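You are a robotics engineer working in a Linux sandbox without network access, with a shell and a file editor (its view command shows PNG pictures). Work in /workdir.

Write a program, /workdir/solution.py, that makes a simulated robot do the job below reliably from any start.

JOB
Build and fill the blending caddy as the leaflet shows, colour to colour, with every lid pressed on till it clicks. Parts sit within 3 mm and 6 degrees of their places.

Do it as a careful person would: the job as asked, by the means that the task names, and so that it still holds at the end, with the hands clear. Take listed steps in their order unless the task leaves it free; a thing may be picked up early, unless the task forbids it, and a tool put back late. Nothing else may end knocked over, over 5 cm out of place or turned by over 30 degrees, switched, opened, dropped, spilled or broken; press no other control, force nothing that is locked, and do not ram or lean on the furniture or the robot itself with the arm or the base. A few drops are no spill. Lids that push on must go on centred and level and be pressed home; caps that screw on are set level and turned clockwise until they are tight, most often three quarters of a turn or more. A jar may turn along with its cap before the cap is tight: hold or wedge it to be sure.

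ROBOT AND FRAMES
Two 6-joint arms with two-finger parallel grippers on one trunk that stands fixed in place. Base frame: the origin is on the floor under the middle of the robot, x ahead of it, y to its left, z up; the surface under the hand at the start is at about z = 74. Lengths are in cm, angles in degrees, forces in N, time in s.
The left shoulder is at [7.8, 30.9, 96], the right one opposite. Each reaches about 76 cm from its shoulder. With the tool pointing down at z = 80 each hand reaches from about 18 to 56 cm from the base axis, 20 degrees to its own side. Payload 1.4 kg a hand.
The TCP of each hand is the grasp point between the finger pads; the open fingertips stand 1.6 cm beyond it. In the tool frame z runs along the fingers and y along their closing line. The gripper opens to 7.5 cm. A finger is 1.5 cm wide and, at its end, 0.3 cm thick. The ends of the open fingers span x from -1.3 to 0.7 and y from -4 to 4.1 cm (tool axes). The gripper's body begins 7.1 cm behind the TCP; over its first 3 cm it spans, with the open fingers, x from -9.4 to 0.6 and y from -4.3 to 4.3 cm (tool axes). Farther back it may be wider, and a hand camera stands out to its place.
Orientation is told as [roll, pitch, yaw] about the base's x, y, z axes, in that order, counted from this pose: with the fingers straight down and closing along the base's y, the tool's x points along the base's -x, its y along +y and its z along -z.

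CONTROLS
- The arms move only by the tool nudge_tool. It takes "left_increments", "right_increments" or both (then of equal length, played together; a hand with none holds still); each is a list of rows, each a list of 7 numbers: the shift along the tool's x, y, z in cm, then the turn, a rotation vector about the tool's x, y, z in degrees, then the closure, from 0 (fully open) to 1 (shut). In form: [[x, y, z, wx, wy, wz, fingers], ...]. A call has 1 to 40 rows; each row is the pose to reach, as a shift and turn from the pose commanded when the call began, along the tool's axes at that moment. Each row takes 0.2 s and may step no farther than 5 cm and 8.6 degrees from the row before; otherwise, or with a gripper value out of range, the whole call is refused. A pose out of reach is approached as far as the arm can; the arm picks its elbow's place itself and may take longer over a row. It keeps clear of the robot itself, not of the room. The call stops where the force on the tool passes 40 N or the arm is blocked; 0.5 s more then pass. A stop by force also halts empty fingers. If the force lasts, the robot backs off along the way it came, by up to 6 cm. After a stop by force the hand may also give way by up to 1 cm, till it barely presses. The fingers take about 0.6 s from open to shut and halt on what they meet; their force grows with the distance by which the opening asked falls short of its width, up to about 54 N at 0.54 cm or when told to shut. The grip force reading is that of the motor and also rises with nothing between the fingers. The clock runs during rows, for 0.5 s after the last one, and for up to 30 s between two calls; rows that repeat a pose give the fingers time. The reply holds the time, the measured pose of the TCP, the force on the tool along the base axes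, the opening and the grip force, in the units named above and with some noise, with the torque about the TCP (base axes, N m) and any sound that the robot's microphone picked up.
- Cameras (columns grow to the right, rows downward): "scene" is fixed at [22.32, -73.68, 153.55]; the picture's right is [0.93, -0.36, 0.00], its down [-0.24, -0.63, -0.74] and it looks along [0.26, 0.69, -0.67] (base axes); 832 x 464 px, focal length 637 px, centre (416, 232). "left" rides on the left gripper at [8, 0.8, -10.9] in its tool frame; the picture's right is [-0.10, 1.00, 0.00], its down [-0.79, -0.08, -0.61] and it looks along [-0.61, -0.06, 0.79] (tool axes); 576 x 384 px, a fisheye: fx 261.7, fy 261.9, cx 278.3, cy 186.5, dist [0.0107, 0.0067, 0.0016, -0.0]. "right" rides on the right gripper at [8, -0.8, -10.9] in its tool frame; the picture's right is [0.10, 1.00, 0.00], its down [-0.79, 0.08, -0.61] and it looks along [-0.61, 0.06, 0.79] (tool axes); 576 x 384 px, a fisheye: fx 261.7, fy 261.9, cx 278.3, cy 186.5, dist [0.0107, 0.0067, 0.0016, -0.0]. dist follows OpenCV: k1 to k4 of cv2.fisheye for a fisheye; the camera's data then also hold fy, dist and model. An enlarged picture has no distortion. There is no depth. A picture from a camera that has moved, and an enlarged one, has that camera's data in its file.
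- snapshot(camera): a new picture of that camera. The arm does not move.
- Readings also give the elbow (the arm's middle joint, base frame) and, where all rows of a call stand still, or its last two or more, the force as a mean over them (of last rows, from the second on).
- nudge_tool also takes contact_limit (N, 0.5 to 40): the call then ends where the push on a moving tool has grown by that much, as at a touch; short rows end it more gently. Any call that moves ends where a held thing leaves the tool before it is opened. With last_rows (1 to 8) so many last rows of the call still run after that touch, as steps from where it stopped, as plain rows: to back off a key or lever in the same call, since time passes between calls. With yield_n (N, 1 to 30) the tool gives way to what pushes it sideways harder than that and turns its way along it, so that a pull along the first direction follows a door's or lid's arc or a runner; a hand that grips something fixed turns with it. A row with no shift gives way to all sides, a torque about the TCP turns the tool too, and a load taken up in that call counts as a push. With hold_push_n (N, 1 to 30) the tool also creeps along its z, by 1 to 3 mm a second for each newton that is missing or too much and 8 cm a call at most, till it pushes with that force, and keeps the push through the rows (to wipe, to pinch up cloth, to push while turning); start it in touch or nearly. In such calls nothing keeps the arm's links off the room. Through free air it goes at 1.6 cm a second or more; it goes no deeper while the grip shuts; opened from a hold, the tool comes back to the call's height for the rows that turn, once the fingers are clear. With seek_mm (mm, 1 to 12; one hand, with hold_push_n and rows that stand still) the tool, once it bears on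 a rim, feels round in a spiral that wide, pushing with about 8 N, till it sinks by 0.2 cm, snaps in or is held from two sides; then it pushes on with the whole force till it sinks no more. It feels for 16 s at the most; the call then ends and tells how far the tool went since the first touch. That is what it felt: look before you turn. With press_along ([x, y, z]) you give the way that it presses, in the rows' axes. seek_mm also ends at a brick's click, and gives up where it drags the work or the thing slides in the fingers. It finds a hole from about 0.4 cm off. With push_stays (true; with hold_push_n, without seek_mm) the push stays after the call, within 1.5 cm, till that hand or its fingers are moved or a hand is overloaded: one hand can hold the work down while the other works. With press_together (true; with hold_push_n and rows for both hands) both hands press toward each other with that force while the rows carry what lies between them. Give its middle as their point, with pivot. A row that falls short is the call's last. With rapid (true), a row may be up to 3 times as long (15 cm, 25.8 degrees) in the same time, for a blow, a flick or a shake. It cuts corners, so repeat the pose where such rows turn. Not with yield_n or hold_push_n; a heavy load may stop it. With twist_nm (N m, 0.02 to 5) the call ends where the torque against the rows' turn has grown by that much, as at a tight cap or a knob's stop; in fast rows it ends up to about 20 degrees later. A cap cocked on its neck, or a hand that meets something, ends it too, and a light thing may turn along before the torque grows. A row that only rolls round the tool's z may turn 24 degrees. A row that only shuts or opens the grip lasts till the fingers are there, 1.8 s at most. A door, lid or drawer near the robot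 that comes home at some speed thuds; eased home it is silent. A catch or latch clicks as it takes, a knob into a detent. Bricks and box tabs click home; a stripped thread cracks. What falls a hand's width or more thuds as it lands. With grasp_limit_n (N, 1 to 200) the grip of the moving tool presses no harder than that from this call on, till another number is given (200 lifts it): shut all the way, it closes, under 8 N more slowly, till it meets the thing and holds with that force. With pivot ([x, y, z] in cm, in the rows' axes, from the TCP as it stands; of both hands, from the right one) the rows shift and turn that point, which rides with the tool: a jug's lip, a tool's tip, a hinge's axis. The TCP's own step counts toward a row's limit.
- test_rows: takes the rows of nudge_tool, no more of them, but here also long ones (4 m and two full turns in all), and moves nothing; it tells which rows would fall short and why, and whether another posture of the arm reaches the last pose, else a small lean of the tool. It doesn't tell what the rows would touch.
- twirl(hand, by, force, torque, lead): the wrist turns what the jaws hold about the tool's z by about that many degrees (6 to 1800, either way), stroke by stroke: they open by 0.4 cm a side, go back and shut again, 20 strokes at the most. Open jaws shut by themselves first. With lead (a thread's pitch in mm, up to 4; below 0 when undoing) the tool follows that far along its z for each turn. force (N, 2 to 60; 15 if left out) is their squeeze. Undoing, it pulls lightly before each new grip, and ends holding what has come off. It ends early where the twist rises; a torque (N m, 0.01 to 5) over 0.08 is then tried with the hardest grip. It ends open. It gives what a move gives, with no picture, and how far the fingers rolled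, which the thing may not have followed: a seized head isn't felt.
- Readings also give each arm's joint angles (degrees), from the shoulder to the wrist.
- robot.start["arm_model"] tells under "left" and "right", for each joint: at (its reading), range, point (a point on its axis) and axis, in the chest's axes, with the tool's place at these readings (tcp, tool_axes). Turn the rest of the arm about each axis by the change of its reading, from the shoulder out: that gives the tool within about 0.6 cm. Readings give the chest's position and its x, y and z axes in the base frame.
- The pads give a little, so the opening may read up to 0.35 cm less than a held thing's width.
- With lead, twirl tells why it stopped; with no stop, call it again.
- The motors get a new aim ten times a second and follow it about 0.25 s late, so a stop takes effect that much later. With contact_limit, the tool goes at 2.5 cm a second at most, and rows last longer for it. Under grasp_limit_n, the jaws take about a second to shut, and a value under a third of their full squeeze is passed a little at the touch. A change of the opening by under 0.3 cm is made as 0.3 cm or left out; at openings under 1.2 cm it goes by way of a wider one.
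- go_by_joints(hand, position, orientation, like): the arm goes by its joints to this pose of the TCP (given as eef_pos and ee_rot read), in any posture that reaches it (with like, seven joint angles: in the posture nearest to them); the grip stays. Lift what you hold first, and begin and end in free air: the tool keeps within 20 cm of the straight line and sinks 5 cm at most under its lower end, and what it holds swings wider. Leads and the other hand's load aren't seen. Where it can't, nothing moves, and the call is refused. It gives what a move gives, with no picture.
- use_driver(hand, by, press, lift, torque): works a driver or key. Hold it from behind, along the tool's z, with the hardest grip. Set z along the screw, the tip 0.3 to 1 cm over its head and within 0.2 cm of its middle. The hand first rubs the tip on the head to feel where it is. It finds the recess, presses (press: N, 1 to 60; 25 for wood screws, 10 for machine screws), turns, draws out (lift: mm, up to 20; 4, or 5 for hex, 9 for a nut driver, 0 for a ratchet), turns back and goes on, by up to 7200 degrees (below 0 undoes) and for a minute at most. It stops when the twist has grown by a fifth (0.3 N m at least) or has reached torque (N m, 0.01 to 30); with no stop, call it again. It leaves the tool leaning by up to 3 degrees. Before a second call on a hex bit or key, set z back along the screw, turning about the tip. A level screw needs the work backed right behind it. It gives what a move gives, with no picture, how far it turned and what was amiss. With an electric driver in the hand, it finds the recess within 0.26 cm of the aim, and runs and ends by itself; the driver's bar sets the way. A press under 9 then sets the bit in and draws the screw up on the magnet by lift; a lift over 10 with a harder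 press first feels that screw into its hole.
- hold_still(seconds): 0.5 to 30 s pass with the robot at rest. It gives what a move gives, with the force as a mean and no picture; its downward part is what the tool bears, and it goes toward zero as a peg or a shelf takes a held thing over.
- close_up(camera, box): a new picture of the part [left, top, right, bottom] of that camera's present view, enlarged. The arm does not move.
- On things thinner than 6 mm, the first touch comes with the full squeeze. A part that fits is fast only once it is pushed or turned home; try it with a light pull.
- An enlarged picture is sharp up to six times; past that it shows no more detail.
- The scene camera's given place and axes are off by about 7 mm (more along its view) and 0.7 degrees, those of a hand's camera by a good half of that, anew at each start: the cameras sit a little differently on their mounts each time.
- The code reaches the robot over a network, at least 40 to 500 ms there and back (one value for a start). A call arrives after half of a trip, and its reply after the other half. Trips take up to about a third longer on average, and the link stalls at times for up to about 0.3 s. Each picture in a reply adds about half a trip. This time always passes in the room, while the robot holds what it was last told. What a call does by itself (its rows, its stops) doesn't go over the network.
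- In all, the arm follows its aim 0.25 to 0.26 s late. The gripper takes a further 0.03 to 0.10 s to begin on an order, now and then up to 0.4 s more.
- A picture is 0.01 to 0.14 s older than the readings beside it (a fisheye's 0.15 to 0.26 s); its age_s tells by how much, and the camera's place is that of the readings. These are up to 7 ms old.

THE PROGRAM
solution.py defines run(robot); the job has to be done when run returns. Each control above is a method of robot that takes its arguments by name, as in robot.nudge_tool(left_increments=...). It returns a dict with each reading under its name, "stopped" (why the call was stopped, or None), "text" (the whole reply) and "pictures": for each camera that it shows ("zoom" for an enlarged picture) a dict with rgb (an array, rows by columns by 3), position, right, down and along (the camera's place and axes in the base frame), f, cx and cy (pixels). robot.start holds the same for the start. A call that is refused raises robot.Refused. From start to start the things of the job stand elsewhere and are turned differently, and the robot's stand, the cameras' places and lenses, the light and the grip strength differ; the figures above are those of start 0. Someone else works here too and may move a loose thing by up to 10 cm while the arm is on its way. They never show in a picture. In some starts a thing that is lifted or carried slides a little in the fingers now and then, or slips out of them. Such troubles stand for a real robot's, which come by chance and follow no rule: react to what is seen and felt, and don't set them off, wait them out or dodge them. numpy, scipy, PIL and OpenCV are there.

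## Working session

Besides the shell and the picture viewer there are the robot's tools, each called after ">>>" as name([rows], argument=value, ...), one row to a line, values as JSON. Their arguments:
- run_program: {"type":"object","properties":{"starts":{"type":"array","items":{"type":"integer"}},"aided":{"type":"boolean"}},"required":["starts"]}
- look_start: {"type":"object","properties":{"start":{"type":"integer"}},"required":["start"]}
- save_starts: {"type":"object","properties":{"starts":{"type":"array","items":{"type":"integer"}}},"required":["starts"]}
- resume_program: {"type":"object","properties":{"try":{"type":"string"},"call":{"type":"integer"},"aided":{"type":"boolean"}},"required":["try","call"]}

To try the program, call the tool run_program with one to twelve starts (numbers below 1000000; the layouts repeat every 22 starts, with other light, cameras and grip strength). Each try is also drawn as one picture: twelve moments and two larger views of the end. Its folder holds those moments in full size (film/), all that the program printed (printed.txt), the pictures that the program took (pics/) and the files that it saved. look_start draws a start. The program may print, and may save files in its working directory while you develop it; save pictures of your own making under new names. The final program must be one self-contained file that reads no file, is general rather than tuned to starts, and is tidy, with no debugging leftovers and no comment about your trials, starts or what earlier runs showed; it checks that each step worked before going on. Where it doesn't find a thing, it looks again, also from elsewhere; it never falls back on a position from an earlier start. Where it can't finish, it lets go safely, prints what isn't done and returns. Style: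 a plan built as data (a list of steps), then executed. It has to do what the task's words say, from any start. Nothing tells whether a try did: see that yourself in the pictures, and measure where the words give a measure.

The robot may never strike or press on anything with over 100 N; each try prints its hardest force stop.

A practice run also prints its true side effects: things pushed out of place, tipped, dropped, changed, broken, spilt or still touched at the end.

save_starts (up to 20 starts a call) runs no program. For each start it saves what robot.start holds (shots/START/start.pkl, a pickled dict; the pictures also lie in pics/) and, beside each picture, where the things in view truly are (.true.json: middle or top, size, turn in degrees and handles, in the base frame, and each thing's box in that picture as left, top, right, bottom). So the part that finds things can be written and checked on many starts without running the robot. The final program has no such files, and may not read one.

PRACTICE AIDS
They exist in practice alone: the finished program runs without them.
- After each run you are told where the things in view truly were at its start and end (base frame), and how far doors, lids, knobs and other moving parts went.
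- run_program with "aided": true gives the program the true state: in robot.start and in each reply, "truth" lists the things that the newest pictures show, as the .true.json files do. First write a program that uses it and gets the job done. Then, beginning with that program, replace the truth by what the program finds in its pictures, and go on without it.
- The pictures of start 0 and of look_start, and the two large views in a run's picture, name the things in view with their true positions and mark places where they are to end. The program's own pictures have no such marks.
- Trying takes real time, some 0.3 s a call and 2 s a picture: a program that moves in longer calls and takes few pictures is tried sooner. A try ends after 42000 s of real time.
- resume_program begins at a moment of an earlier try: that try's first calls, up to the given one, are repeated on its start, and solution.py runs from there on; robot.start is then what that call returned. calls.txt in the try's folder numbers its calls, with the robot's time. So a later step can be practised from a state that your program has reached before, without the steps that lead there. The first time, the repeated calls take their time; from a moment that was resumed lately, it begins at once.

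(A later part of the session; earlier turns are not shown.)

```bash
cd /workdir && cat dev/ends.py; python dev/ends.py 057; for d in runs/057_start*; do echo "== $d"; cat $d/printed.txt; done
```

```text
import sys,glob,cv2,numpy as np
ims=[]
for d in sorted(glob.glob(f'/workdir/runs/{sys.argv[1]}_*'),key=lambda d:int(d.split('start')[-1])):
    f=sorted(glob.glob(d+'/pics/*zoom*.png')+glob.glob(d+'/pics/*zoom*.jpg'),key=lambda p:(len(p),p))[-int(sys.argv[2]) if len(sys.argv)>2 else -1]
    im=cv2.resize(cv2.imread(f),(480,480),interpolation=cv2.INTER_AREA); cv2.putText(im,d.split('start')[-1],(5,24),0,.8,(0,255,255),2); ims.append(im)
while len(ims)%4: ims.append(ims[0]*0)
cv2.imwrite('/workdir/dev/t.png',np.vstack([np.hstack(ims[k:k+4]) for k in range(0,len(ims),4)]))
== runs/057_start110
Trying to hang the pink blender in the rail: the pink blender cannot be set in as it is held.
Done: the caddy is built and filled.
== runs/057_start112
Trying to hang the purple blender in the rail: stopped in row 6 (right hand): the held thing left the tool; the commanded pose is now the measured one.
Done: the caddy is built and filled.
== runs/057_start125
Done: the caddy is built and filled.
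== runs/057_start126
Done: the caddy is built and filled.
== runs/057_start127
Done: the caddy is built and filled.
== runs/057_start128
Done: the caddy is built and filled.
== runs/057_start129
Trying to set the orange ink cube in its pocket: the orange cube seems to lie differently at each look.
Trying to set the orange ink cube in its pocket: the orange cube seems to lie differently at each look.
Trying to set the orange ink cube in its pocket: the orange cube seems to lie differently at each look.
Trying to set the orange ink cube in its pocket: the orange cube seems to lie differently at each look.
Trying to set the orange ink cube in its pocket: the orange cube seems to lie differently at each look.
Trying to set the orange ink cube in its pocket: the orange cube seems to lie differently at each look.
Trying to set the orange ink cube in its pocket: the orange cube seems to lie differently at each look.
Trying to set the orange ink cube in its pocket: the orange cube seems to lie differently at each look.
Trying to set the orange ink cube in its pocket: the orange cube seems to lie differently at each look.
Trying to set the orange ink cube in its pocket: the orange cube seems to lie differently at each look.
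Trying to set the orange ink cube in its pocket: the orange cube seems to lie differently at each look.
Trying to set the orange ink cube in its pocket: the orange cube seems to lie differently at each look.
Not done: set the orange ink cube in its pocket; set the yellow ink cube in its pocket; set the teal ink cube in its pocket; set the purple ink cube in its pocket; press the pink lid on; press the orange lid on; press the yellow lid on; press the teal lid on; press the purple lid on; stand the first upright in its slot; stand the second upright in its slot; look the lids and uprights over; lay the rail on the uprights; hang the pink blender in the rail; hang the orange blender in the rail; hang the yellow blender in the rail; hang the teal blender in the rail; hang the purple blender in the rail; look the caddy over
== runs/057_start130
Done: the caddy is built and filled.
== runs/057_start131
Trying to hang the pink blender in the rail: stopped in row 9 (right hand): the held thing left the tool; the commanded pose is now the measured one.
Done: the caddy is built and filled.
== runs/057_start133
Done: the caddy is built and filled.
== runs/057_start136
Done: the caddy is built and filled.
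== runs/057_start141
Trying to set the purple ink cube in its pocket: the purple cube cannot be set in as it is held.
Done: the caddy is built and filled.
```

View /workdir/dev/t.png

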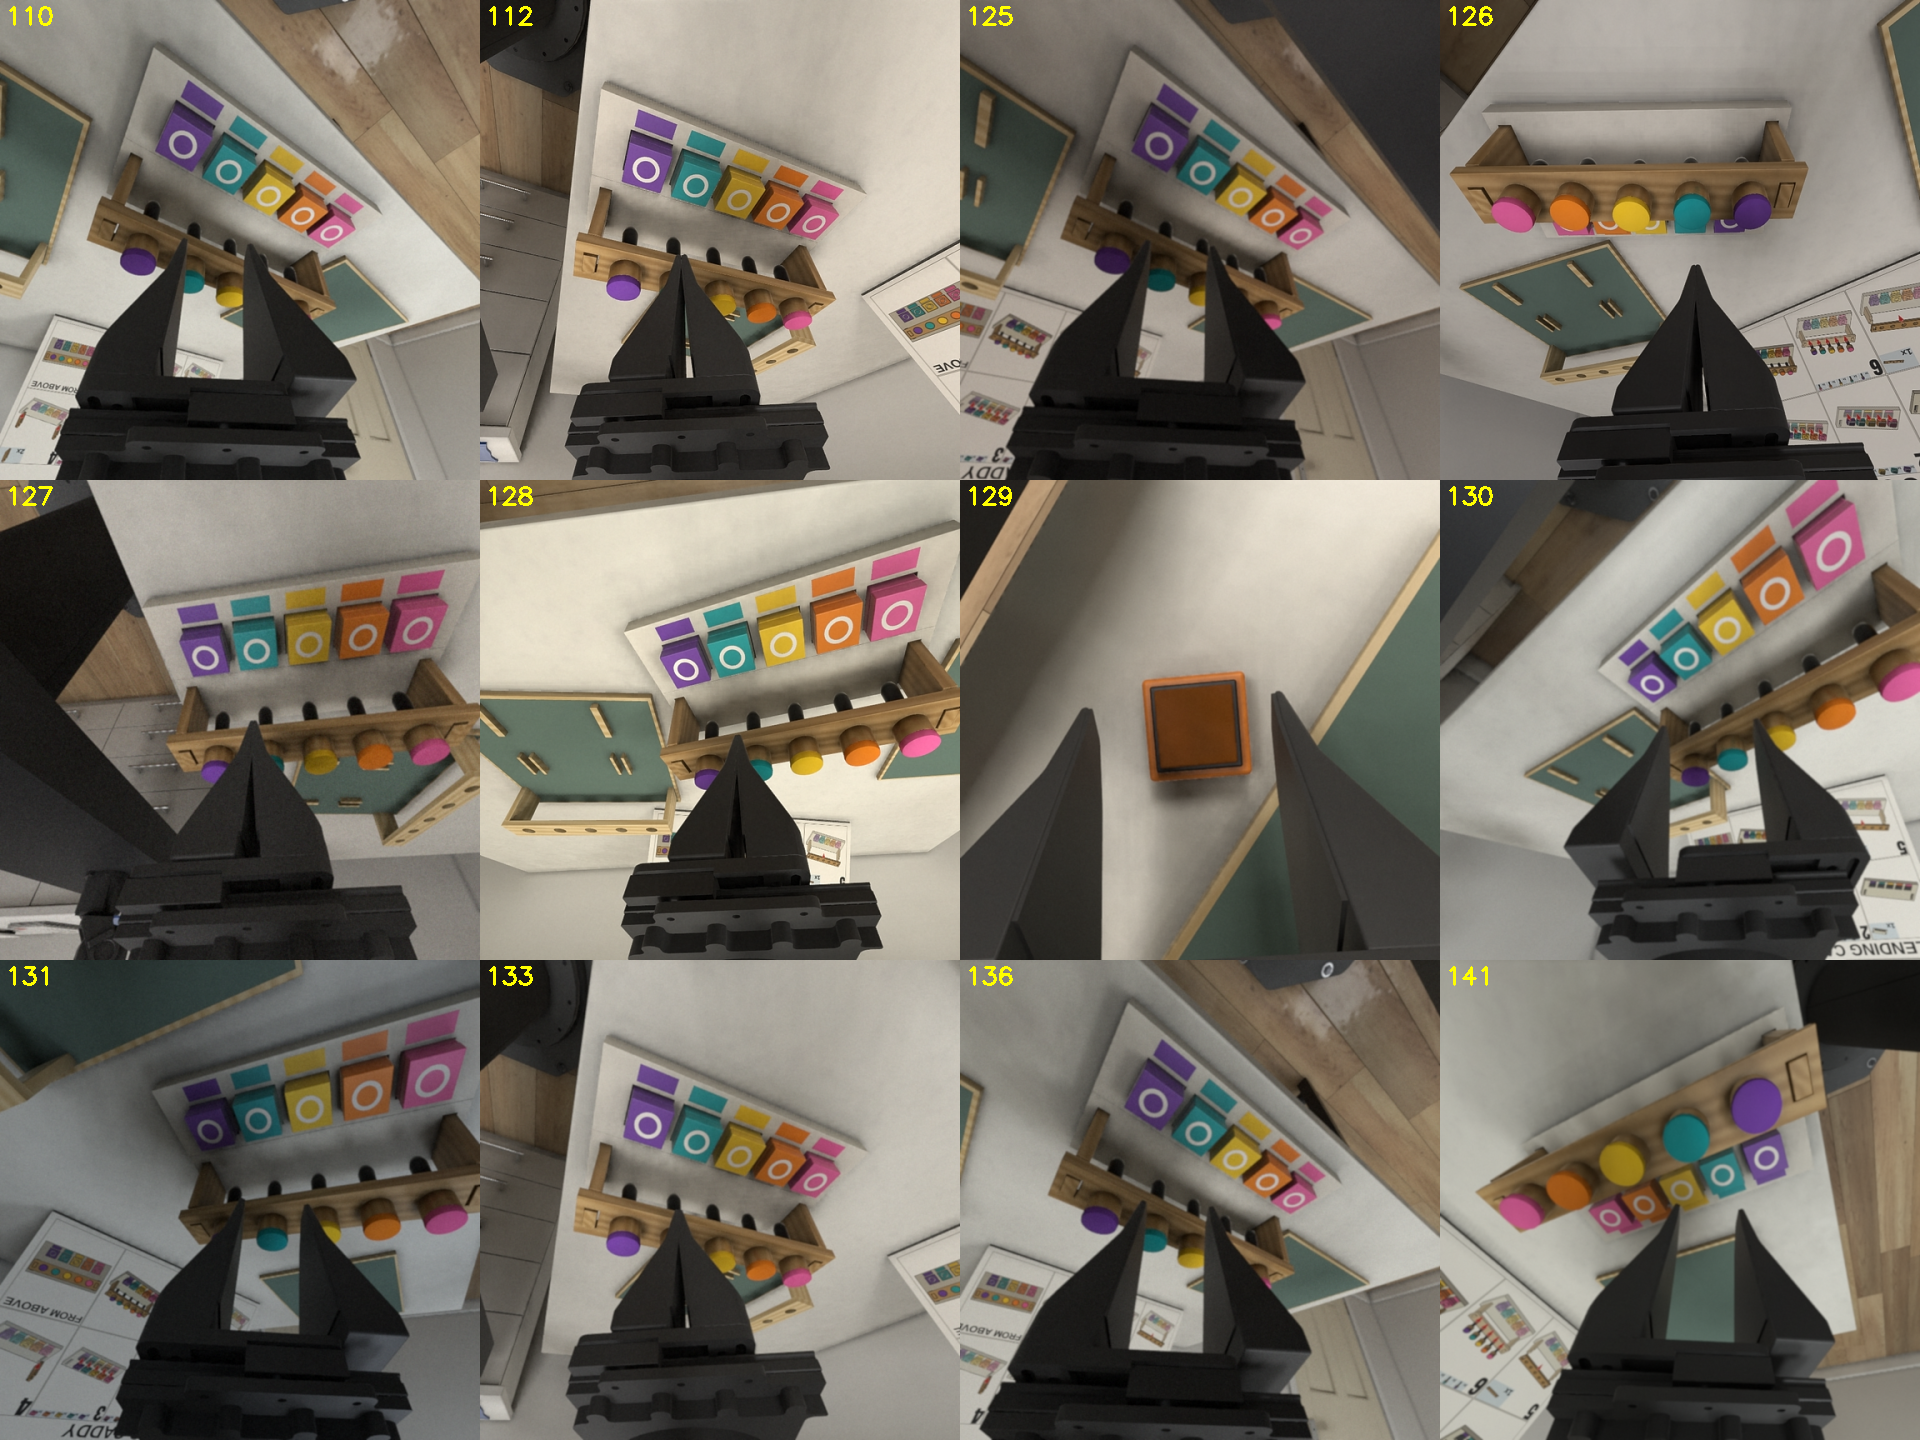

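>>> run_program(starts=[137])

```text
start 137: the program ran to its end; ended at 1632 s after 839 calls; force stops 0; side effects: none; picture: runs/060_start137/film.png
truly, at the start (base frame, cm): caddy base middle [39.7, 11.2, 75.0], turned -86.0 degrees; pink ink cube middle [31.9, 32.1, 75.9], turned -50.0 degrees; pink mini blender middle [45.8, -28.2, 80.0], turned -105.0 degrees; orange ink cube middle [26.3, 43.6, 75.9], turned 69.0 degrees; orange mini blender middle [49.4, -14.9, 80.0], turned -105.0 degrees; yellow ink cube middle [39.6, 35.1, 75.9], turned 71.0 degrees; yellow mini blender middle [44.6, -32.7, 80.0], turned -105.0 degrees; teal ink cube middle [36.6, 51.5, 75.9], turned 101.0 degrees; teal mini blender middle [48.2, -19.3, 80.0], turned -105.0 degrees; purple ink cube middle [35.6, 40.8, 75.9], turned 63.0 degrees; purple mini blender middle [47.0, -23.8, 80.0], turned -105.0 degrees; wooden upright middle [39.9, -15.6, 79.3], turned -105.0 degrees; wooden upright middle [36.8, -27.2, 79.3], turned -105.0 degrees; tool rail middle [30.3, -19.2, 76.2], turned -105.0 degrees; pink lid middle [50.3, 31.6, 75.4], turned -147.0 degrees; orange lid middle [42.5, 27.9, 75.4], turned 84.0 degrees
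truly, at the end (base frame, cm): caddy base middle [30.1, 8.6, 75.0], turned -84.0 degrees; pink ink cube middle [26.4, 16.7, 76.4], turned -84.0 degrees; pink mini blender middle [32.6, 17.5, 81.8], turned -29.0 degrees; orange ink cube middle [26.8, 12.6, 76.4], turned -84.0 degrees; orange mini blender middle [33.0, 13.3, 81.8], turned -75.0 degrees; yellow ink cube middle [27.2, 8.4, 76.4], turned 6.0 degrees; yellow mini blender middle [33.5, 9.1, 81.8], turned -47.0 degrees; teal ink cube middle [27.6, 4.1, 76.4], turned 6.0 degrees; teal mini blender middle [34.0, 4.8, 81.8], turned -68.0 degrees; purple ink cube middle [28.1, 0.1, 76.4], turned -84.0 degrees; purple mini blender middle [34.4, 0.6, 81.8], turned -62.0 degrees; wooden upright middle [32.3, 20.1, 79.1], turned -84.0 degrees; wooden upright middle [34.5, -2.2, 79.1], turned -84.0 degrees; tool rail middle [33.5, 9.0, 82.8], turned -84.0 degrees; pink lid middle [26.4, 16.7, 77.4], turned 95.0 degrees; orange lid middle [26.8, 12.6, 77.4], turned 6.0 degrees
Sliding the base: the base is not where it was.
Done: the caddy is built and filled.
```

```bash
cd /workdir && cat src/80_builder.py src/90_plan.py
```

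```text
# ---------------------------------------------------------------- doing the job

class Builder(Hands):
    """The steps of the job. Each can be begun again after a setback."""

    def draw_base(self):
        """Slides the base to where the arms reach all of it with ease, as far as that can be done."""
        for _ in range(4):
            self.search_base()
            way = way_for_base(self.scene, [arm.root for arm in self.arms], self.heading)
            if not way:
                return
            try:
                self.drag(way)
            except Trouble as trouble:
                print(f"Sliding the base: {trouble}.")
                self.base.last = self.base.middle
                self.back_off()

    def drag(self, way):
        """Pinches the base in two of its pockets, takes some of its weight and slides it along."""
        planner, options = self.planner(), []
        for arm, x, yaw, pitch in itertools.product(self.arms, (-PITCH, 0, PITCH), (1, -1), range(-30, 31, 10)):
            G = pinch(np.array((x, POCKET_ROW, -0.5)), yaw * math.pi / 2, rad(pitch), 0.5)
            strains = [planner.strain(arm, raised(T @ G, 1), 7.0, 2) for T in [self.base.T] + way[1::2]]
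            count = int(np.isfinite(np.cumsum(strains)).sum())
            if count > 1 and slack(arm.joints(self.base.T @ G)) > rad(5):
                options.append((np.mean(strains[:count]) + abs(x) - 5 * count, arm, G, 2 * count - 2))
        if not options:
            raise Trouble("no hand reaches the base")
        _, arm, G, count = min(options, key=lambda option: option[0])
        arm.open_to(7.0)
        self.travel(arm, arm.joints(raised(self.base.T @ G, 3)))
        self.see_whole_caddy(arm)
        self.close_in(arm, raised(self.base.T @ G, 0.1), 0.9 * Z)
        self.lower(arm, self.base.T @ G, 0, 2.5)
        hold = inv(levelled(self.base.T, BASE_TOP)) @ arm.T
        try:
            arm.grip(2 * PITCH - 3.43, 54)
            start = arm.T
            for T in [levelled(self.base.T, BASE_TOP)] * 2 + way[:count] + way[count - 1:count]:
                height = min(arm.T[2, 3] + 0.03 * (arm.force[2] + 4.5), start[2, 3] + 0.3)
                arm.glide(raised(T @ hold, height - start[2, 3]), 0.5, 1)
            arm.glide(arm.T, lead=0)
        finally:
            self.base.put(levelled(arm.T @ inv(hold), BASE_TOP))
            arm.open_to(6.2)
        arm.glide(raised(arm.T, 3.5), lead=0)
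        self.see_whole_caddy(arm)

    @staticmethod
    def close_in(arm, T, away):
        """Brings open fingers round a thing from this far away."""
        arm.approach(shift(away) @ T, Z, 0.12)
        arm.glide(T, 0.5, contact_limit=12)
        arm.settle(T, Z, 0.07, 2)

    def add(self, name):
        """Adds a part to the caddy. Where it will not go in, it is laid down and what has been built is looked over."""
        self.search_base()
        part = self.scene.parts[name]
        askew = part.kind is RAIL and part in self.scene.loose() and part.middle[2] > BASE_TOP + 3
        if askew and self.setbacks % 2 == 0:
            self.free_hands()
            self.pick(part)
        for held in filter(None, map(self.load, self.arms)):
            if self.setbacks % (6 if held.kind is BLENDER else 2) == 0:
                self.lay_down(held)
                self.look_over()
        part.due = True
        self.complete()

    def complete(self):
        for part in self.scene.parts.values():
            if part.due and not part.fast:
                self.fit_in(part)

    def fit_in(self, part):
        """Brings a part to its seat from wherever it is, and makes sure of it there."""
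        self.free_hands(keep=part)
        for _ in range(5):
            if part.local is None:
                self.search(part)
            if part.cramped:
                self.make_room(part)
            direct = part.carrier is not None or self.pick(part).direct
            if part.carrier is self.base:
                self.review(part)
            elif direct and self.setting(part).cost < math.inf:
                self.insert(part)
            else:
                self.lay_down(part)
            if part.carrier is self.base and part.kind is LID and not part.fast:
                self.press(part)
            if part.fast:
                return
        raise Trouble(f"the {part.name} is not in its place")

    def pick(self, part):
        """Takes up a loose part; gives the grip."""
        for change in (1.5, 1.5, 2, 2.5):
            grip, before = self.planner([part]).best_grip(self.arms, part), part.T
            if grip is None or len(part.fumbles) > 2:
                self.draw_out(part)
                raise Trouble(f"the {part.name} lay where it could not be gripped")
            arm, T = grip.arm, part.T @ grip.G
            arm.open_to(grip.opening)
            depth = depth_of(T, part) if grip.out is Z else 3.5
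            try:
                self.travel(arm, arm.joints(shift(grip.out * (depth + 1.5)) @ T))
            except Trouble:
                part.fumbles.append(T)
                raise
            view = arm.look(part.surroundings(4))
            if not self.see_loose(view, part):
                part.lose()
                raise Trouble(f"the {part.name} is not where it was")
            self.see_neighbours(view, part)
            T = part.T @ grip.G
            clear = room(self.scene.things([part]), hand_shape(round(grip.opening, 1)), T)
            if apart(before, part.T) < change and clear > 0.1 and slack(arm.joints(T)) > rad(2):
                break
            if apart(before, part.T) < 0.5:
                part.fumbles.append(T)
        else:
            raise Trouble(f"no sure grip on the {part.name} was found")
        try:
            self.close_in(arm, T, grip.out * (depth + 0.5))
            arm.grip(grip.width, part.kind.squeeze)
        except Trouble:
            part.fumbles.append(T)
            arm.open_to(grip.opening)
            arm.glide(shift(grip.out * depth) @ arm.T, lead=0)
            raise
        part.local, part.carrier, part.fumbles = inv(grip.G), arm, []
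        arm.glide(shift(grip.out * (part.kind.entry + 1.2 if grip.out is Z else 6)) @ arm.T, 0.6)
        if not self.see_held(arm.look(part.surroundings(0.5)), part):
            raise Trouble(f"the {part.name} is not seen in the hand")
        return grip

    def draw_out(self, part):
        """Has a part looked for anew; where looking does not help, first slides it away under the fingertips."""
        fumbled, part.fumbles = part.fumbles, []
        try:
            if fumbled or self.setbacks % 2:
                arm, T, pull = self.planner([part], 0.5).pull(self.arms, part)
                G = inv(part.T) @ T
                arm.open_to(0)
                self.travel(arm, arm.joints(shift(pull + 2.5 * Z) @ T))
                if self.see_loose(arm.look(part.surroundings(4)), part) and apart(T, part.T @ G) < 2.5:
                    arm.approach(raised(part.T @ G, 0.7), 1.6 * Z, 0.15)
                    self.lower(arm, part.T @ G, 0, 2.5)
                    arm.glide(shift(pull) @ arm.T, 0.4)
                    arm.glide(raised(arm.T, 2), lead=0)
        finally:
            part.lose()

    def make_room(self, part):
        """Lays aside the cube or lid that is nearest to a cramped part and can be gripped."""
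        distances = {other: norm(other.middle - part.middle) for other in self.scene.loose([part])}
        try:
            for other in sorted(distances, key=distances.get):
                near = other.kind in (CUBE, LID) and distances[other] < 15
                if near and self.planner([other]).best_grip(self.arms, other):
                    self.pick(other)
                    self.lay_down(other)
                    break
        finally:
            part.cramped = False

    def setting(self, part):
        return Planner(self.scene, care=0.4).setting(part.carrier, part, inv(part.local), part.carrier.gap)

    def line_up(self, part, seat):
        """Measures the held part and its place in one picture; gives the view."""
        around = apply(self.base.T @ seat, corners((8, 8, 0), Z * part.kind.entry))
        view = part.carrier.look(np.vstack([apply(part.T, part.shape.points), around]))
        if not self.see_held(view, part):
            raise Trouble(f"the {part.name} is not seen in the hand")
        self.see_caddy(view, False, awaited=part)
        if self.setting(part).cost == math.inf:
            raise Trouble(f"the {part.name} cannot be set in as it is held")
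        return view

    def check_cube(self, view, cube):
        """Has a cube seen to again if it does not show in its pocket, unless that has only just been done."""
        if cube is not self.inspected and not self.shows_seated(view, cube):
            cube.fast = False
            raise Trouble(f"the {cube.name} does not show in its pocket")

    def insert(self, part):
        """Lines a held part up with its seat and lowers it; where it meets a rim, lifts it and lines it up anew."""
        arm, entry, seat = part.carrier, part.kind.entry, self.setting(part).T

        def above(height, aside=(0, 0, 0)):
            return raised(self.base.T @ shift(aside) @ seat, height) @ inv(part.local)

        self.travel(arm, arm.joints(above(entry + 1.8)))
        self.see_whole_caddy(arm)
        view = self.line_up(part, seat)
        if part.kind is LID and not part.clicked:
            self.check_cube(view, self.scene.parts[part.support])
        arm.heard = ""
        for peck in range(8):
            arm.approach(above(entry + 0.45), part.local[:3, 3], 0.1, lead=1 if peck == 0 else 0)
            self.line_up(part, seat)
            aside = rot(Z * 2.4 * peck) @ X * 0.05 * (peck > 2)
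            arm.approach(above(entry + 0.2, aside), part.local[:3, 3], 0.04, tries=5)
            if self.lower(arm, above(0, aside), entry, 4.5 + 0.5 * peck) < part.kind.home and not self.has_swung(part):
                break
        else:
            raise Trouble(f"the {part.name} does not go in")
        self.check_hold(arm)
        self.let_go(part, self.base.T @ seat, self.base)
        part.clicked |= part.kind is LID and "snap" in arm.heard
        if not self.inspect(arm, part):
            self.review(part)

    def has_swung(self, part):
        """Whether a lowered upright has only given way between the fingers, with a corner on the rim of its slot."""
        return (part.kind is UPRIGHT and self.see_held(part.carrier.look(part.surroundings(0.5)), part)
                and tilt_of(inv(self.base.T) @ part.T) > rad(7))

    @staticmethod
    def lower(arm, T, entry, force):
        """Lowers the tool towards T until something bears it; gives the height above T at which that is."""
        rest, before = arm.force[2], math.inf
        for _ in range(24):
            height, push = between(T, arm.T)[2], arm.force[2] - rest
            if push > force and (before - height < 0.1 or push > 2 * force) or height < -0.8:
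                break
            step = 0.2 if height > entry - 0.4 else np.clip(0.5 * height, 0.2, 0.8)
            arm.glide(raised(T, height - step), 0.4, 3)
            before = height
        return height

    @staticmethod
    def let_go(part, T, carrier=None):
        arm = part.carrier
        arm.glide(arm.T, lead=0.3)
        part.put(T, carrier)
        arm.open_to(arm.gap + 0.7)
        arm.glide(raised(arm.T, max(3, depth_of(arm.T, part) + 1.5)), lead=0)

    def lay_down(self, part):
        """Lays a held part on a clear spot, from where it can be taken anew."""
        arm = part.carrier
        T = self.planner(care=0.4).staging(arm, part, inv(part.local), arm.gap).T
        if T is None:
            raise Trouble(f"there is no room to lay the {part.name} down")
        self.travel(arm, arm.joints(raised(T @ inv(part.local), 2.5)))
        self.see_held(arm.look(part.surroundings(0.5)), part)
        arm.approach(raised(T @ inv(part.local), 1.4), part.local[:3, 3], 0.15)
        self.lower(arm, T @ inv(part.local), 0, 3.5)
        self.let_go(part, T)
        part.regrips += 1

    def free_hands(self, keep=None):
        for part in map(self.load, self.arms):
            if part not in (None, keep):
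                self.lay_down(part)

    def inspect(self, arm, part):
        """Says whether a part is seen in its place. One that sits awry there counts as loose again."""
        view, kind = arm.look(part.surroundings(3.5)), part.kind
        found, miss = self.see_seated(view, part)
        if not found.good(kind.share):
            return False
        rise = abs(miss[2]) + norm(miss[3:5]) * norm(part.shape.points[:, :2], axis=1).max()
        if norm(miss[:2]) > kind.play or rise > kind.play + 0.14 or norm(miss[3:]) > rad(kind.lean):
            part.put(found.T)
            raise Trouble(f"the {part.name} sits awry")
        T = nearest_turn(kind, self.base.T @ self.scene.seat_of(part), found.T)
        if kind is not LID:
            sigma = spread(0.15 if kind is BLENDER else 0.04, 0.015, 0.1, 0.3 if kind is RAIL else 1)
            T = fit(view, part.shape, T, sigma, self.scene.blockers([part]), glare=0.2).T
        part.local = levelled(inv(self.base.T) @ T, part.seat[2, 3])
        part.fast, self.inspected = kind is not LID or part.clicked, part
        return True

    def review(self, part):
        """Goes back to a part on the caddy to inspect it; it counts as lost if it is seen from no side."""
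        arms = [arm for arm in self.arms if not self.load(arm)]
        for arm, q in itertools.islice(self.planner().vantages(arms, part.middle), 3):
            self.travel(arm, q)
            self.see_whole_caddy(arm, [part])
            if self.inspect(arm, part):
                return
        part.lose()
        raise Trouble(f"the {part.name} is not seen in its place")

    def press(self, part):
        """Presses on the middle of a lid with the shut fingers until it clicks."""
        planner, options = self.planner([part]), []
        for arm, yaw, pitch in itertools.product(self.arms, range(0, 360, 30), range(-30, 31, 10)):
            G = pinch(Z * 1.1, rad(yaw), rad(pitch), 0)
            q = arm.joints(part.T @ G)
            effort = np.abs(arm.torques(q, Z * 25)[3:]).max() ** 2 + 0.5 * norm(q - arm.q)
            options.append((planner.strain(arm, raised(part.T @ G, 0.7), 0.0, 2) + effort, arm, G))
        cost, arm, G = min(options, key=lambda option: option[0])
        if cost == math.inf:
            raise Trouble(f"no hand reaches the {part.name}")
        arm.open_to(0)
        self.travel(arm, arm.joints(raised(part.T @ G, 2.5)))
        self.see_whole_caddy(arm, [part])
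        if not self.inspect(arm, part):
            raise Trouble(f"the {part.name} is not seen under the fingers")
        arm.approach(raised(part.T @ G, 0.6), 1.6 * Z, 0.08)
        rest, arm.heard = arm.force[2], ""
        self.lower(arm, part.T @ G, 0, 3)
        for _ in range(8):
            if "snap" in arm.heard or arm.force[2] - rest > 30:
                break
            arm.play([arm.aim + arm.torques(arm.q, -Z * 5) / STIFFNESS * t for t in (0.5, 1, 1, 1)])
        part.fast = part.clicked = "snap" in arm.heard
        arm.glide(raised(arm.T, 2.5), lead=0)
        if not part.fast:
            raise Trouble(f"the {part.name} has not clicked")

    def look_over(self):
        """Looks at the caddy from two sides; a part that does not show in its place is to be seen to again.

        A rail that shows in its place vouches for the uprights that it hides.
        """
        parts, rail = self.scene.parts.values(), self.scene.parts["rail"]
        covered = [part.support for part in parts if part.clicked]
        doubtful = [part for part in parts if part.fast and part.name not in covered]
        for x in (-PITCH, PITCH) if doubtful else ():
            for view in self.overlook(apply(self.base.T, X * x), 14, 1):
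                self.see_caddy(view, True)
                doubtful = [part for part in doubtful if not self.shows_seated(view, part)]
        for part in doubtful:
            part.fast = part.kind is UPRIGHT and rail.fast and rail not in doubtful

    def check_caddy(self):
        self.search_base()
        self.complete()
        self.look_over()
        self.complete()

    def stand_clear(self):
        """Lays down whatever is still held and takes the hands away."""
        self.free_hands()
        for arm in self.arms:
            self.park(arm)


# ---------------------------------------------------------------- the plan

@dataclass(frozen=True)
class Step:
    words: str
    action: object
    arguments: tuple = ()
    tries: int = 12


PLAN = [
    Step("find the parts", Builder.survey, tries=3),
    Step("draw the base within reach", Builder.draw_base, tries=2),
    *[Step(f"set the {colour} ink cube in its pocket", Builder.add, (f"{colour} cube",)) for colour in COLOURS],
    *[Step(f"press the {colour} lid on", Builder.add, (f"{colour} lid",)) for colour in COLOURS],
    *[Step(f"stand the {nth} upright in its slot", Builder.add, (f"{nth} upright",)) for nth in ("first", "second")],
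    Step("look the lids and uprights over", Builder.check_caddy),
    Step("lay the rail on the uprights", Builder.add, ("rail",)),
    *[Step(f"hang the {colour} blender in the rail", Builder.add, (f"{colour} blender",)) for colour in COLOURS],
    Step("look the caddy over", Builder.check_caddy),
]
LAST_STEP = Step("take the hands clear", Builder.stand_clear, tries=4)


def perform(builder, step):
    """Tries a step until it has worked; says whether it has."""
    for setbacks in range(step.tries):
        builder.setbacks = setbacks
        try:
            step.action(builder, *step.arguments)
            return True
        except (Trouble, builder.robot.Refused, ValueError) as trouble:
            print(f"Trying to {step.words}: {trouble}.")
            builder.back_off()
    return False


def run(robot):
    builder, left = Builder(robot), list(PLAN)
    while left and perform(builder, left[0]):
        left.pop(0)
    if not perform(builder, LAST_STEP):
        left.append(LAST_STEP)
    print("Not done: " + "; ".join(step.words for step in left) if left else "Done: the caddy is built and filled.")
```

```bash
cd /workdir && cat src/70_planner.py; cat dev/x19.txt; cat dev/mk.sh
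```

```text
# ---------------------------------------------------------------- planning

CHANCE = np.random.default_rng(0)


@dataclass
class Grip:
    """A way to take a thing: the tool's pose in the thing's frame, and the gap before and after closing."""
    arm: Arm
    G: np.ndarray
    width: float
    opening: float
    cost: float
    out: np.ndarray = None  # the direction from which the hand comes and in which it leaves
    direct: bool = True     # the thing goes to its seat without being laid down on the way


@dataclass
class Place:
    T: np.ndarray
    cost: float


def cost_of(option):
    return option.cost


def turns_of(kind):
    return [pose(rot(Z * 2 * math.pi * k / kind.turns)) for k in range(kind.turns)]


def nearest_turn(kind, T, like):
    """Of the poses that look the same as T, the one that is nearest to another."""
    return min((T @ turn for turn in turns_of(kind)), key=lambda U: norm(between(U, like)[3:]))


def depth_of(tool, part):
    """How far the fingertips reach below the top of a part."""
    return apply(part.T, part.shape.points)[:, 2].max() - apply(tool, FINGERTIP)[:, 2].min()


class Planner:
    """Judges poses and paths of a hand among the things that are there.

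    Its margins grow with care; whim adds chance to its costs, so that a new try need not repeat a failed one.
    """

    def __init__(self, scene, without=(), care=1.0, whim=0.0):
        self.scene, self.ground, self.things = scene, scene.ground(), scene.things(without)
        self.care, self.whim = care, whim

    @staticmethod
    def leeway(arm, q, gap):
        """How far a posture keeps from the joints' stops and from the trunk, in usual margins."""
        hand = apply(chain(arm.root, q)[0], hand_shape(gap).points)
        return min(slack(q) / rad(3), (clearance(hand, TRUNK) + 0.3) / 0.6)

    def reaches(self, arm, q, gap):
        return slack(q) > 0 and self.leeway(arm, q, gap) > self.care

    def strain(self, arm, T, gap, lift):
        """How awkward it is to stand at T with this opening and to rise from there."""
        gap, postures = round(gap, 1), [arm.joints(T), arm.joints(raised(T, lift))]
        if not all(self.reaches(arm, q, gap) for q in postures):
            return math.inf
        hand = hand_shape(gap)
        clear = min(room(self.ground, hand, T) + 0.4, room(self.things, hand, T) + 0.3)
        if clear < 0.3 * self.care:
            return math.inf
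        return (0.4 * (rad(12) / min(map(slack, postures))) ** 2 + (0.45 / clear) ** 3 + 0.2 * postures[0][5] ** 2
                + (tilt_of(T @ pose(DOWN)) / rad(25)) ** 2 + self.whim * CHANCE.random())

    def grips(self, arm, part, lying):
        """The ways in which a hand can take a part that is lying at this pose."""
        for hold, turn in itertools.product(part.kind.pinches, turns_of(part.kind)):
            across = (lying @ turn)[:3, :3] @ hold.across
            if abs(across[2]) > 0.6:
                continue
            ahead = unit(np.cross(across, Z))
            frame = pose(np.c_[ahead, across, np.cross(ahead, across)], apply(lying @ turn, hold.middle))
            for pitch in rad(np.arange(-60, 61, 5)):
                grip = self.grip_at(arm, part, hold, frame, pitch)
                if grip.cost < math.inf:
                    yield replace(grip, G=inv(lying) @ grip.G)

    def grip_at(self, arm, part, hold, frame, pitch):
        """The best depth and opening for one pinch and one lean of the hand; its G is the pose in the room."""
        best = Grip(arm, None, hold.width, 0, math.inf)
        for higher, spare in itertools.product((0, 0.25, 0.35 * hold.bite), (1.4, 0.9, 0.6)):
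            T, opening = frame @ pinch(Z * (higher - hold.bite / 2), 0, pitch, hold.bite - higher), hold.width + spare
            if slack(arm.joints(T)) < 0:
                break
            cost = hold.cost + 0.4 / spare + 4 * higher
            cost += sum(40 * math.exp(-norm(between(T, U) * (0.5, 0.5, 3, 2, 2, 2))) for U in part.fumbles)
            if cost + 0.3 < best.cost:
                strain = self.strain(arm, T, opening, part.kind.entry + 2.5)
                cost += strain if strain < math.inf else 15 + self.strain(arm, T, opening, 0)
                best = min(best, Grip(arm, T, hold.width, opening, cost), key=cost_of)
        return best

    def way_out(self, part, grip):
        """Straight up, or else back along the fingers, if the hand and the part can leave that way."""
        T, gap = part.T @ grip.G, round(grip.opening, 1)
        hanging = part.kind is BLENDER and tilt_of(part.T) < 0.5
        movers = ((hand_shape(gap), T), (part.shape, part.T))
        for out, length in ((Z, part.kind.entry + 2.5), (-T[:3, 2], 6))[:1 if hanging else 2]:
            rooms = np.array([[room(self.things, shape, shift(out * k) @ U) for shape, U in movers] for k in range(7)])
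            free = part.middle[2] > LEVELS[-1] - 1 or (rooms > np.minimum(rooms[0], 0) - 0.25).all()
            if free and self.reaches(grip.arm, grip.arm.joints(shift(out * length) @ T), gap):
                return out
        return None

    def setting(self, arm, part, G, width):
        """The easiest way round in which a part held by G goes to its seat, in the base's frame."""
        options, lift = [], 0.25 * (part.kind is CUBE)
        grazing = max(0, 0.6 - unit(apply(G, arm.camera[:3, 3]) - part.centre)[2]) * (part.kind in (CUBE, LID))
        for turn in turns_of(part.kind):
            seat = self.scene.seat_of(part) @ turn
            T = raised(self.scene.base.T @ seat, lift) @ G
            options.append(Place(seat, self.strain(arm, T, width + 0.5, part.kind.entry + 2) + 40 * grazing ** 2))
        return min(options, key=cost_of)

    def staging(self, arm, part, G, width):
        """The easiest pose, as nearly upright as may be, in which a part held by G is laid on the table."""
        best = Place(None, math.inf)
        for (rest, berths), turn in itertools.product(self.berths(part), turns_of(part.kind)):
            drop = max(0, 0.1 - apply(rest @ turn @ G, hand_shape(round(width, 1)).points)[:, 2].min())
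            if drop > 0.9 / self.care or tilt_of(rest @ turn @ G @ pose(DOWN)) > rad(65):
                continue
            for berth in itertools.takewhile(lambda berth: berth.cost + 10 * drop + 2 < best.cost, berths):
                strain = self.strain(arm, raised(berth.T @ turn @ G, drop + 0.1), width + 0.6, 3)
                best = min(best, Place(berth.T @ turn, berth.cost + 10 * drop + strain), key=cost_of)
        return best

    @functools.lru_cache(1)
    def berths(self, part):
        """For each way of resting, the places where there is room for a part, the best first.

        On its side it is righted most easily when its top does not point away from the robot.
        As a last resort, a held part is put down just as it hangs in the hand.
        """
        seat, clearings, result = (self.scene.base.T @ part.seat)[:3, 3], self.scene.clearings(part), []
        rests = [(rest, 60 * (part.kind is BLENDER and tilt_of(rest) < 1.2)) for rest in part.rests()]
        if isinstance(part.carrier, Arm):
            rests.append((part.resting(DOWN @ part.local[:3, :3]), 200))
        for rest, risk in rests:
            tilt, places = tilt_of(rest), []
            for (spot, depth), yaw in itertools.product(clearings, range(0, 360, 30)):
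                T = flat(*spot, rad(yaw)) @ rest
                if depth[tuple(cell_of(apply(T, part.shape.points)).T)].min() > 0.8:
                    cost = tilt * (35 + 20 * max(0, T[0, 2] + 0.1) + 10 * CHANCE.random()) + risk
                    places.append(Place(T, cost + 0.1 * norm(spot - seat)))
            result.append((rest, sorted(places, key=cost_of)))
        return result

    def best_grip(self, arms, part):
        """The grip that takes a part most easily to its seat or to where it can be taken anew, if there is one.

        A part that was seen too deep in what bears it is reckoned to lie higher.
        """
        best, least = None, math.inf
        for higher in (0, 0.4, 0.8):
            lying = raised(part.T, higher)
            grips = sorted((grip for arm in arms for grip in self.grips(arm, part, lying)), key=cost_of)
            for direct, detour in ((True, 0), (False, 8 * (1 + part.regrips) ** 2)):
                sequel, known = self.setting if direct else self.staging, {}
                for grip in itertools.takewhile(lambda grip: grip.cost + detour < least, grips):
                    alike = (grip.arm.side, grip.width, *np.round(grip.G[2], 1))
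                    if alike not in known:
                        known[alike] = detour + sequel(grip.arm, part, grip.G, grip.width).cost
                    out = self.way_out(part, grip) if grip.cost + known[alike] < least else None
                    if out is not None:
                        best, least = replace(grip, out=out, direct=direct), grip.cost + known[alike]
            if best:
                break
        return best

    def pull(self, arms, part):
        """For a part that is hard to grip: an arm, a pose of its shut fingers on it, and a pull to a freer spot."""
        below, line = self.scene.below(part), part.middle + np.outer(np.arange(0, 5, 0.05), Z)
        top = line[part.touches(line, part.T)][-1] - 0.25 * Z
        least, pulls = min(0, room(below, part.shape, part.T)) - 0.1, []
        for length, bearing in itertools.product((2.5, 5), range(0, 360, 40)):
            pull = rot(Z * rad(bearing)) @ X * length
            free = all(room(below, part.shape, shift(pull * t) @ part.T) > least for t in (0.25, 0.5, 0.75, 1))
            if free and top[2] < TABLE + 6 and self.scene.table[tuple(cell_of(top + 1.5 * pull))]:
                costs = sorted(grip.cost for arm in arms for grip in self.grips(arm, part, shift(pull) @ part.T))
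                pulls += [(sum(costs[:5]) + 50 * max(0, 5 - len(costs)), pull)] if costs else []
        for _, pull in sorted(pulls, key=lambda option: option[0]):
            options = []
            for arm, yaw, pitch in itertools.product(arms, range(0, 360, 20), range(-60, 61, 10)):
                T = pinch(top + 0.6 * unit(pull), rad(yaw), rad(pitch), 0)
                options.append((self.strain(arm, T, 0, 0.8) + self.strain(arm, shift(pull) @ T, 0, 2), arm, T))
            cost, arm, T = min(options, key=lambda option: option[0])
            if cost < math.inf:
                return arm, T, pull
        part.cramped = True
        raise Trouble(f"there is no way to take the {part.name}")

    def vantages(self, arms, point):
        """Postures in which a hand's camera looks down on a point, the easiest first and each from another side."""
        options, eyes = [], []
        for arm, yaw, pitch, height in itertools.product(arms, range(0, 360, 30), range(-45, 31, 15), (13, 18)):
            T = pinch(np.r_[point[:2], TABLE + 1], rad(yaw), rad(pitch), 0) @ shift(-Z * height)
            if room(self.things, hand_shape(OPEN), T) > 2.5:
                options.append((self.strain(arm, T, OPEN, 0) + 0.1 * height, arm, T))
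        for cost, arm, T in sorted(options, key=lambda option: option[0]):
            eye = apply(T, arm.camera[:3, 3])
            if cost < math.inf and all(norm(eye - other) > 11 for other in eyes):
                eyes.append(eye)
                yield arm, arm.joints(T)

    def way(self, arm, goal, load=None):
        """The postures of the lowest clear way to a goal posture."""
        gap = round(max(arm.gap, OPEN * (1 - arm.closure)), 1)
        moving = joined([(hand_shape(gap), np.eye(4))] + ([(load.shape, load.local)] if load else []))
        fixed = joined([(self.ground, np.eye(4)), (self.things, np.eye(4))])

        def over(q, height):
            T, out = raised(arm.pose_at(q), max(0, height - arm.pose_at(q)[2, 3])), rot(Z * q[0]) @ X
            tries = (arm.joints(shift(out * k) @ T) for k in sorted(range(-12, 9), key=abs))
            return next((p for p in tries if self.reaches(arm, p, gap)), q)

        def clear(q):
            """Near its ends, a way need not be much freer than they are."""
            T = arm.pose_at(q)
            need = min(2, *[end - 0.2 * abs(end) - 0.1 + 0.4 * norm(between(T, U)[:2]) for end, U in ends])
            return self.leeway(arm, q, gap) > tightest and room(fixed, moving, T) > need

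        ends = [(room(fixed, moving, T), T) for T in (arm.T, arm.pose_at(goal))]
        tightest = min(self.care, *[self.leeway(arm, q, gap) - 0.5 for q in (arm.q, goal)])
        lowest = min(arm.T[2, 3], arm.pose_at(goal)[2, 3])
        for rise, roundabout in itertools.product((0, 1.5, 3, 5, 7.5, 10, 13, 17, 22), (0, 1)):
            way = [arm.q, over(arm.q, lowest + rise), over(goal, lowest + rise), goal]
            if roundabout:
                middle = arm.pose_at((way[1] + way[2]) / 2)
                way.insert(2, over(arm.joints(shift((5, 0, 0)) @ middle), lowest + rise))
            legs = [(a, b) for a, b in zip(way, way[1:]) if norm(b - a) > 1e-3]
            if all(clear(q) for a, b in legs for q in arm.ramp(a, b, 1.5)):
                return [b for _, b in legs] or [goal]
        raise Trouble("there is no clear way for the arm")


def way_for_base(scene, roots, heading):
    """Poses along which to slide the base, keeping about its heading, until each arm reaches its share with ease."""
    depth = scene.vacant(scene.bare)
    rim = np.vstack([np.linspace(a, b, 14) for a, b, _ in Shape().sides((0, 0, 0), np.array((25.2, 13)))])
    shares = (np.array([(x, POCKET_ROW, 0) for x in (-2 * PITCH, 2 * PITCH)]),
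              np.array([(x, SLOT_ROW, 0) for x in (-SLOT_X, SLOT_X)]))
    start = np.r_[scene.base.T[:2, 3], yaw_of(scene.base.T)]

    def lay(points, places):
        c, s = np.cos(places[..., 2:]), np.sin(places[..., 2:])
        return np.stack([places[..., :1] + c * points[:, 0] - s * points[:, 1],
                         places[..., 1:2] + s * points[:, 0] + c * points[:, 1]], -1)

    def along(moves, count):
        t = np.linspace(0, 1, count + 1)[1:, None]
        return start + np.concatenate([moves[:, None, :3] * t, moves[:, None, :3] + moves[:, None, 3:] * t], 1)

    def cost(moves):
        places = along(moves, 8)
        cells = cell_of(lay(rim, places))
        squeezed = np.maximum(0, np.linspace(0.2, 2, 16) - depth[cells[..., 0], cells[..., 1]].min(2))
        total = 30 * (squeezed ** 2).sum(1) + 0.5 * norm(moves.reshape(-1, 2, 3) * (1, 1, 25), axis=2).sum(1)
        total += 20 * np.maximum(0, deg(np.abs(wrap(places[:, -1, 2] - heading))) - 20)
        for points, root in zip(shares, roots):
            points = lay(points, places[:, -1])
            total += (np.maximum(0, norm(points - root[:2], axis=2) - 45) ** 2).sum(1)
            total += (np.maximum(0, 28 - points[..., 0]) ** 2).sum(1)
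        return total

    random, sigma = np.random.default_rng(0), np.array([8, 4, 0.15] * 2)
    moves = np.vstack([np.zeros(6), random.normal((-6, 0, 0) * 2, sigma, (2500, 6))])
    for size in (0.4, 0.2, 0.1, 0.05):
        best = moves[np.argsort(cost(moves))[:20]]
        moves = np.vstack([best, np.repeat(best, 40, 0) + size * sigma * random.normal(size=(800, 6))])
    if cost(np.zeros((1, 6)))[0] < 1.3 * cost(best[:1])[0] + 40:
        return []
    return [flat(x, y, BASE_TOP, yaw) for x, y, yaw in along(best[:1], 6)[0]]


_bg2=Planner.best_grip
def best_grip(self,*a,**k):
    D.grip=_bg2(self,*a,**k); D.before=a[1].T; return D.grip
Planner.best_grip=best_grip
_sn=Builder.see_neighbours
def see_neighbours(self,view,part):
    _sn(self,view,part); g=D.grip; T=part.T@g.G
    print('   check',part.name,'apart %.2f'%apart(D.before,part.T),'clear %.2f'%room(self.scene.things([part]),hand_shape(round(g.opening,1)),T),'slack %.1f'%deg(slack(g.arm.joints(T))),'at',part.T[:3,3],'tilt %.0f'%deg(tilt_of(part.T)))
Builder.see_neighbours=see_neighbours
_pull=Planner.pull
def pull(self,*a):
    r=_pull(self,*a); print('   pull',r[2],'lean %.0f'%deg(tilt_of(r[1]@pose(DOWN)))); return r
Planner.pull=pull
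#!/bin/bash
# mk.sh [extra python line(s)]
cd /workdir; cat src/*.py dev/hook.py | python -c "
import sys
s=sys.stdin.read(); k='(plain.T * trust) @ plain)\n'; assert s.count(k)==1
print(s.replace(k,k+'        result.debug = (index, pixels + normals * place[rows, pick][:, None], normals, trust, hits / weights)\n'))" > solution.py; echo "$1" >> solution.py; python -c "
import ast;ast.parse(open('solution.py').read())"
```

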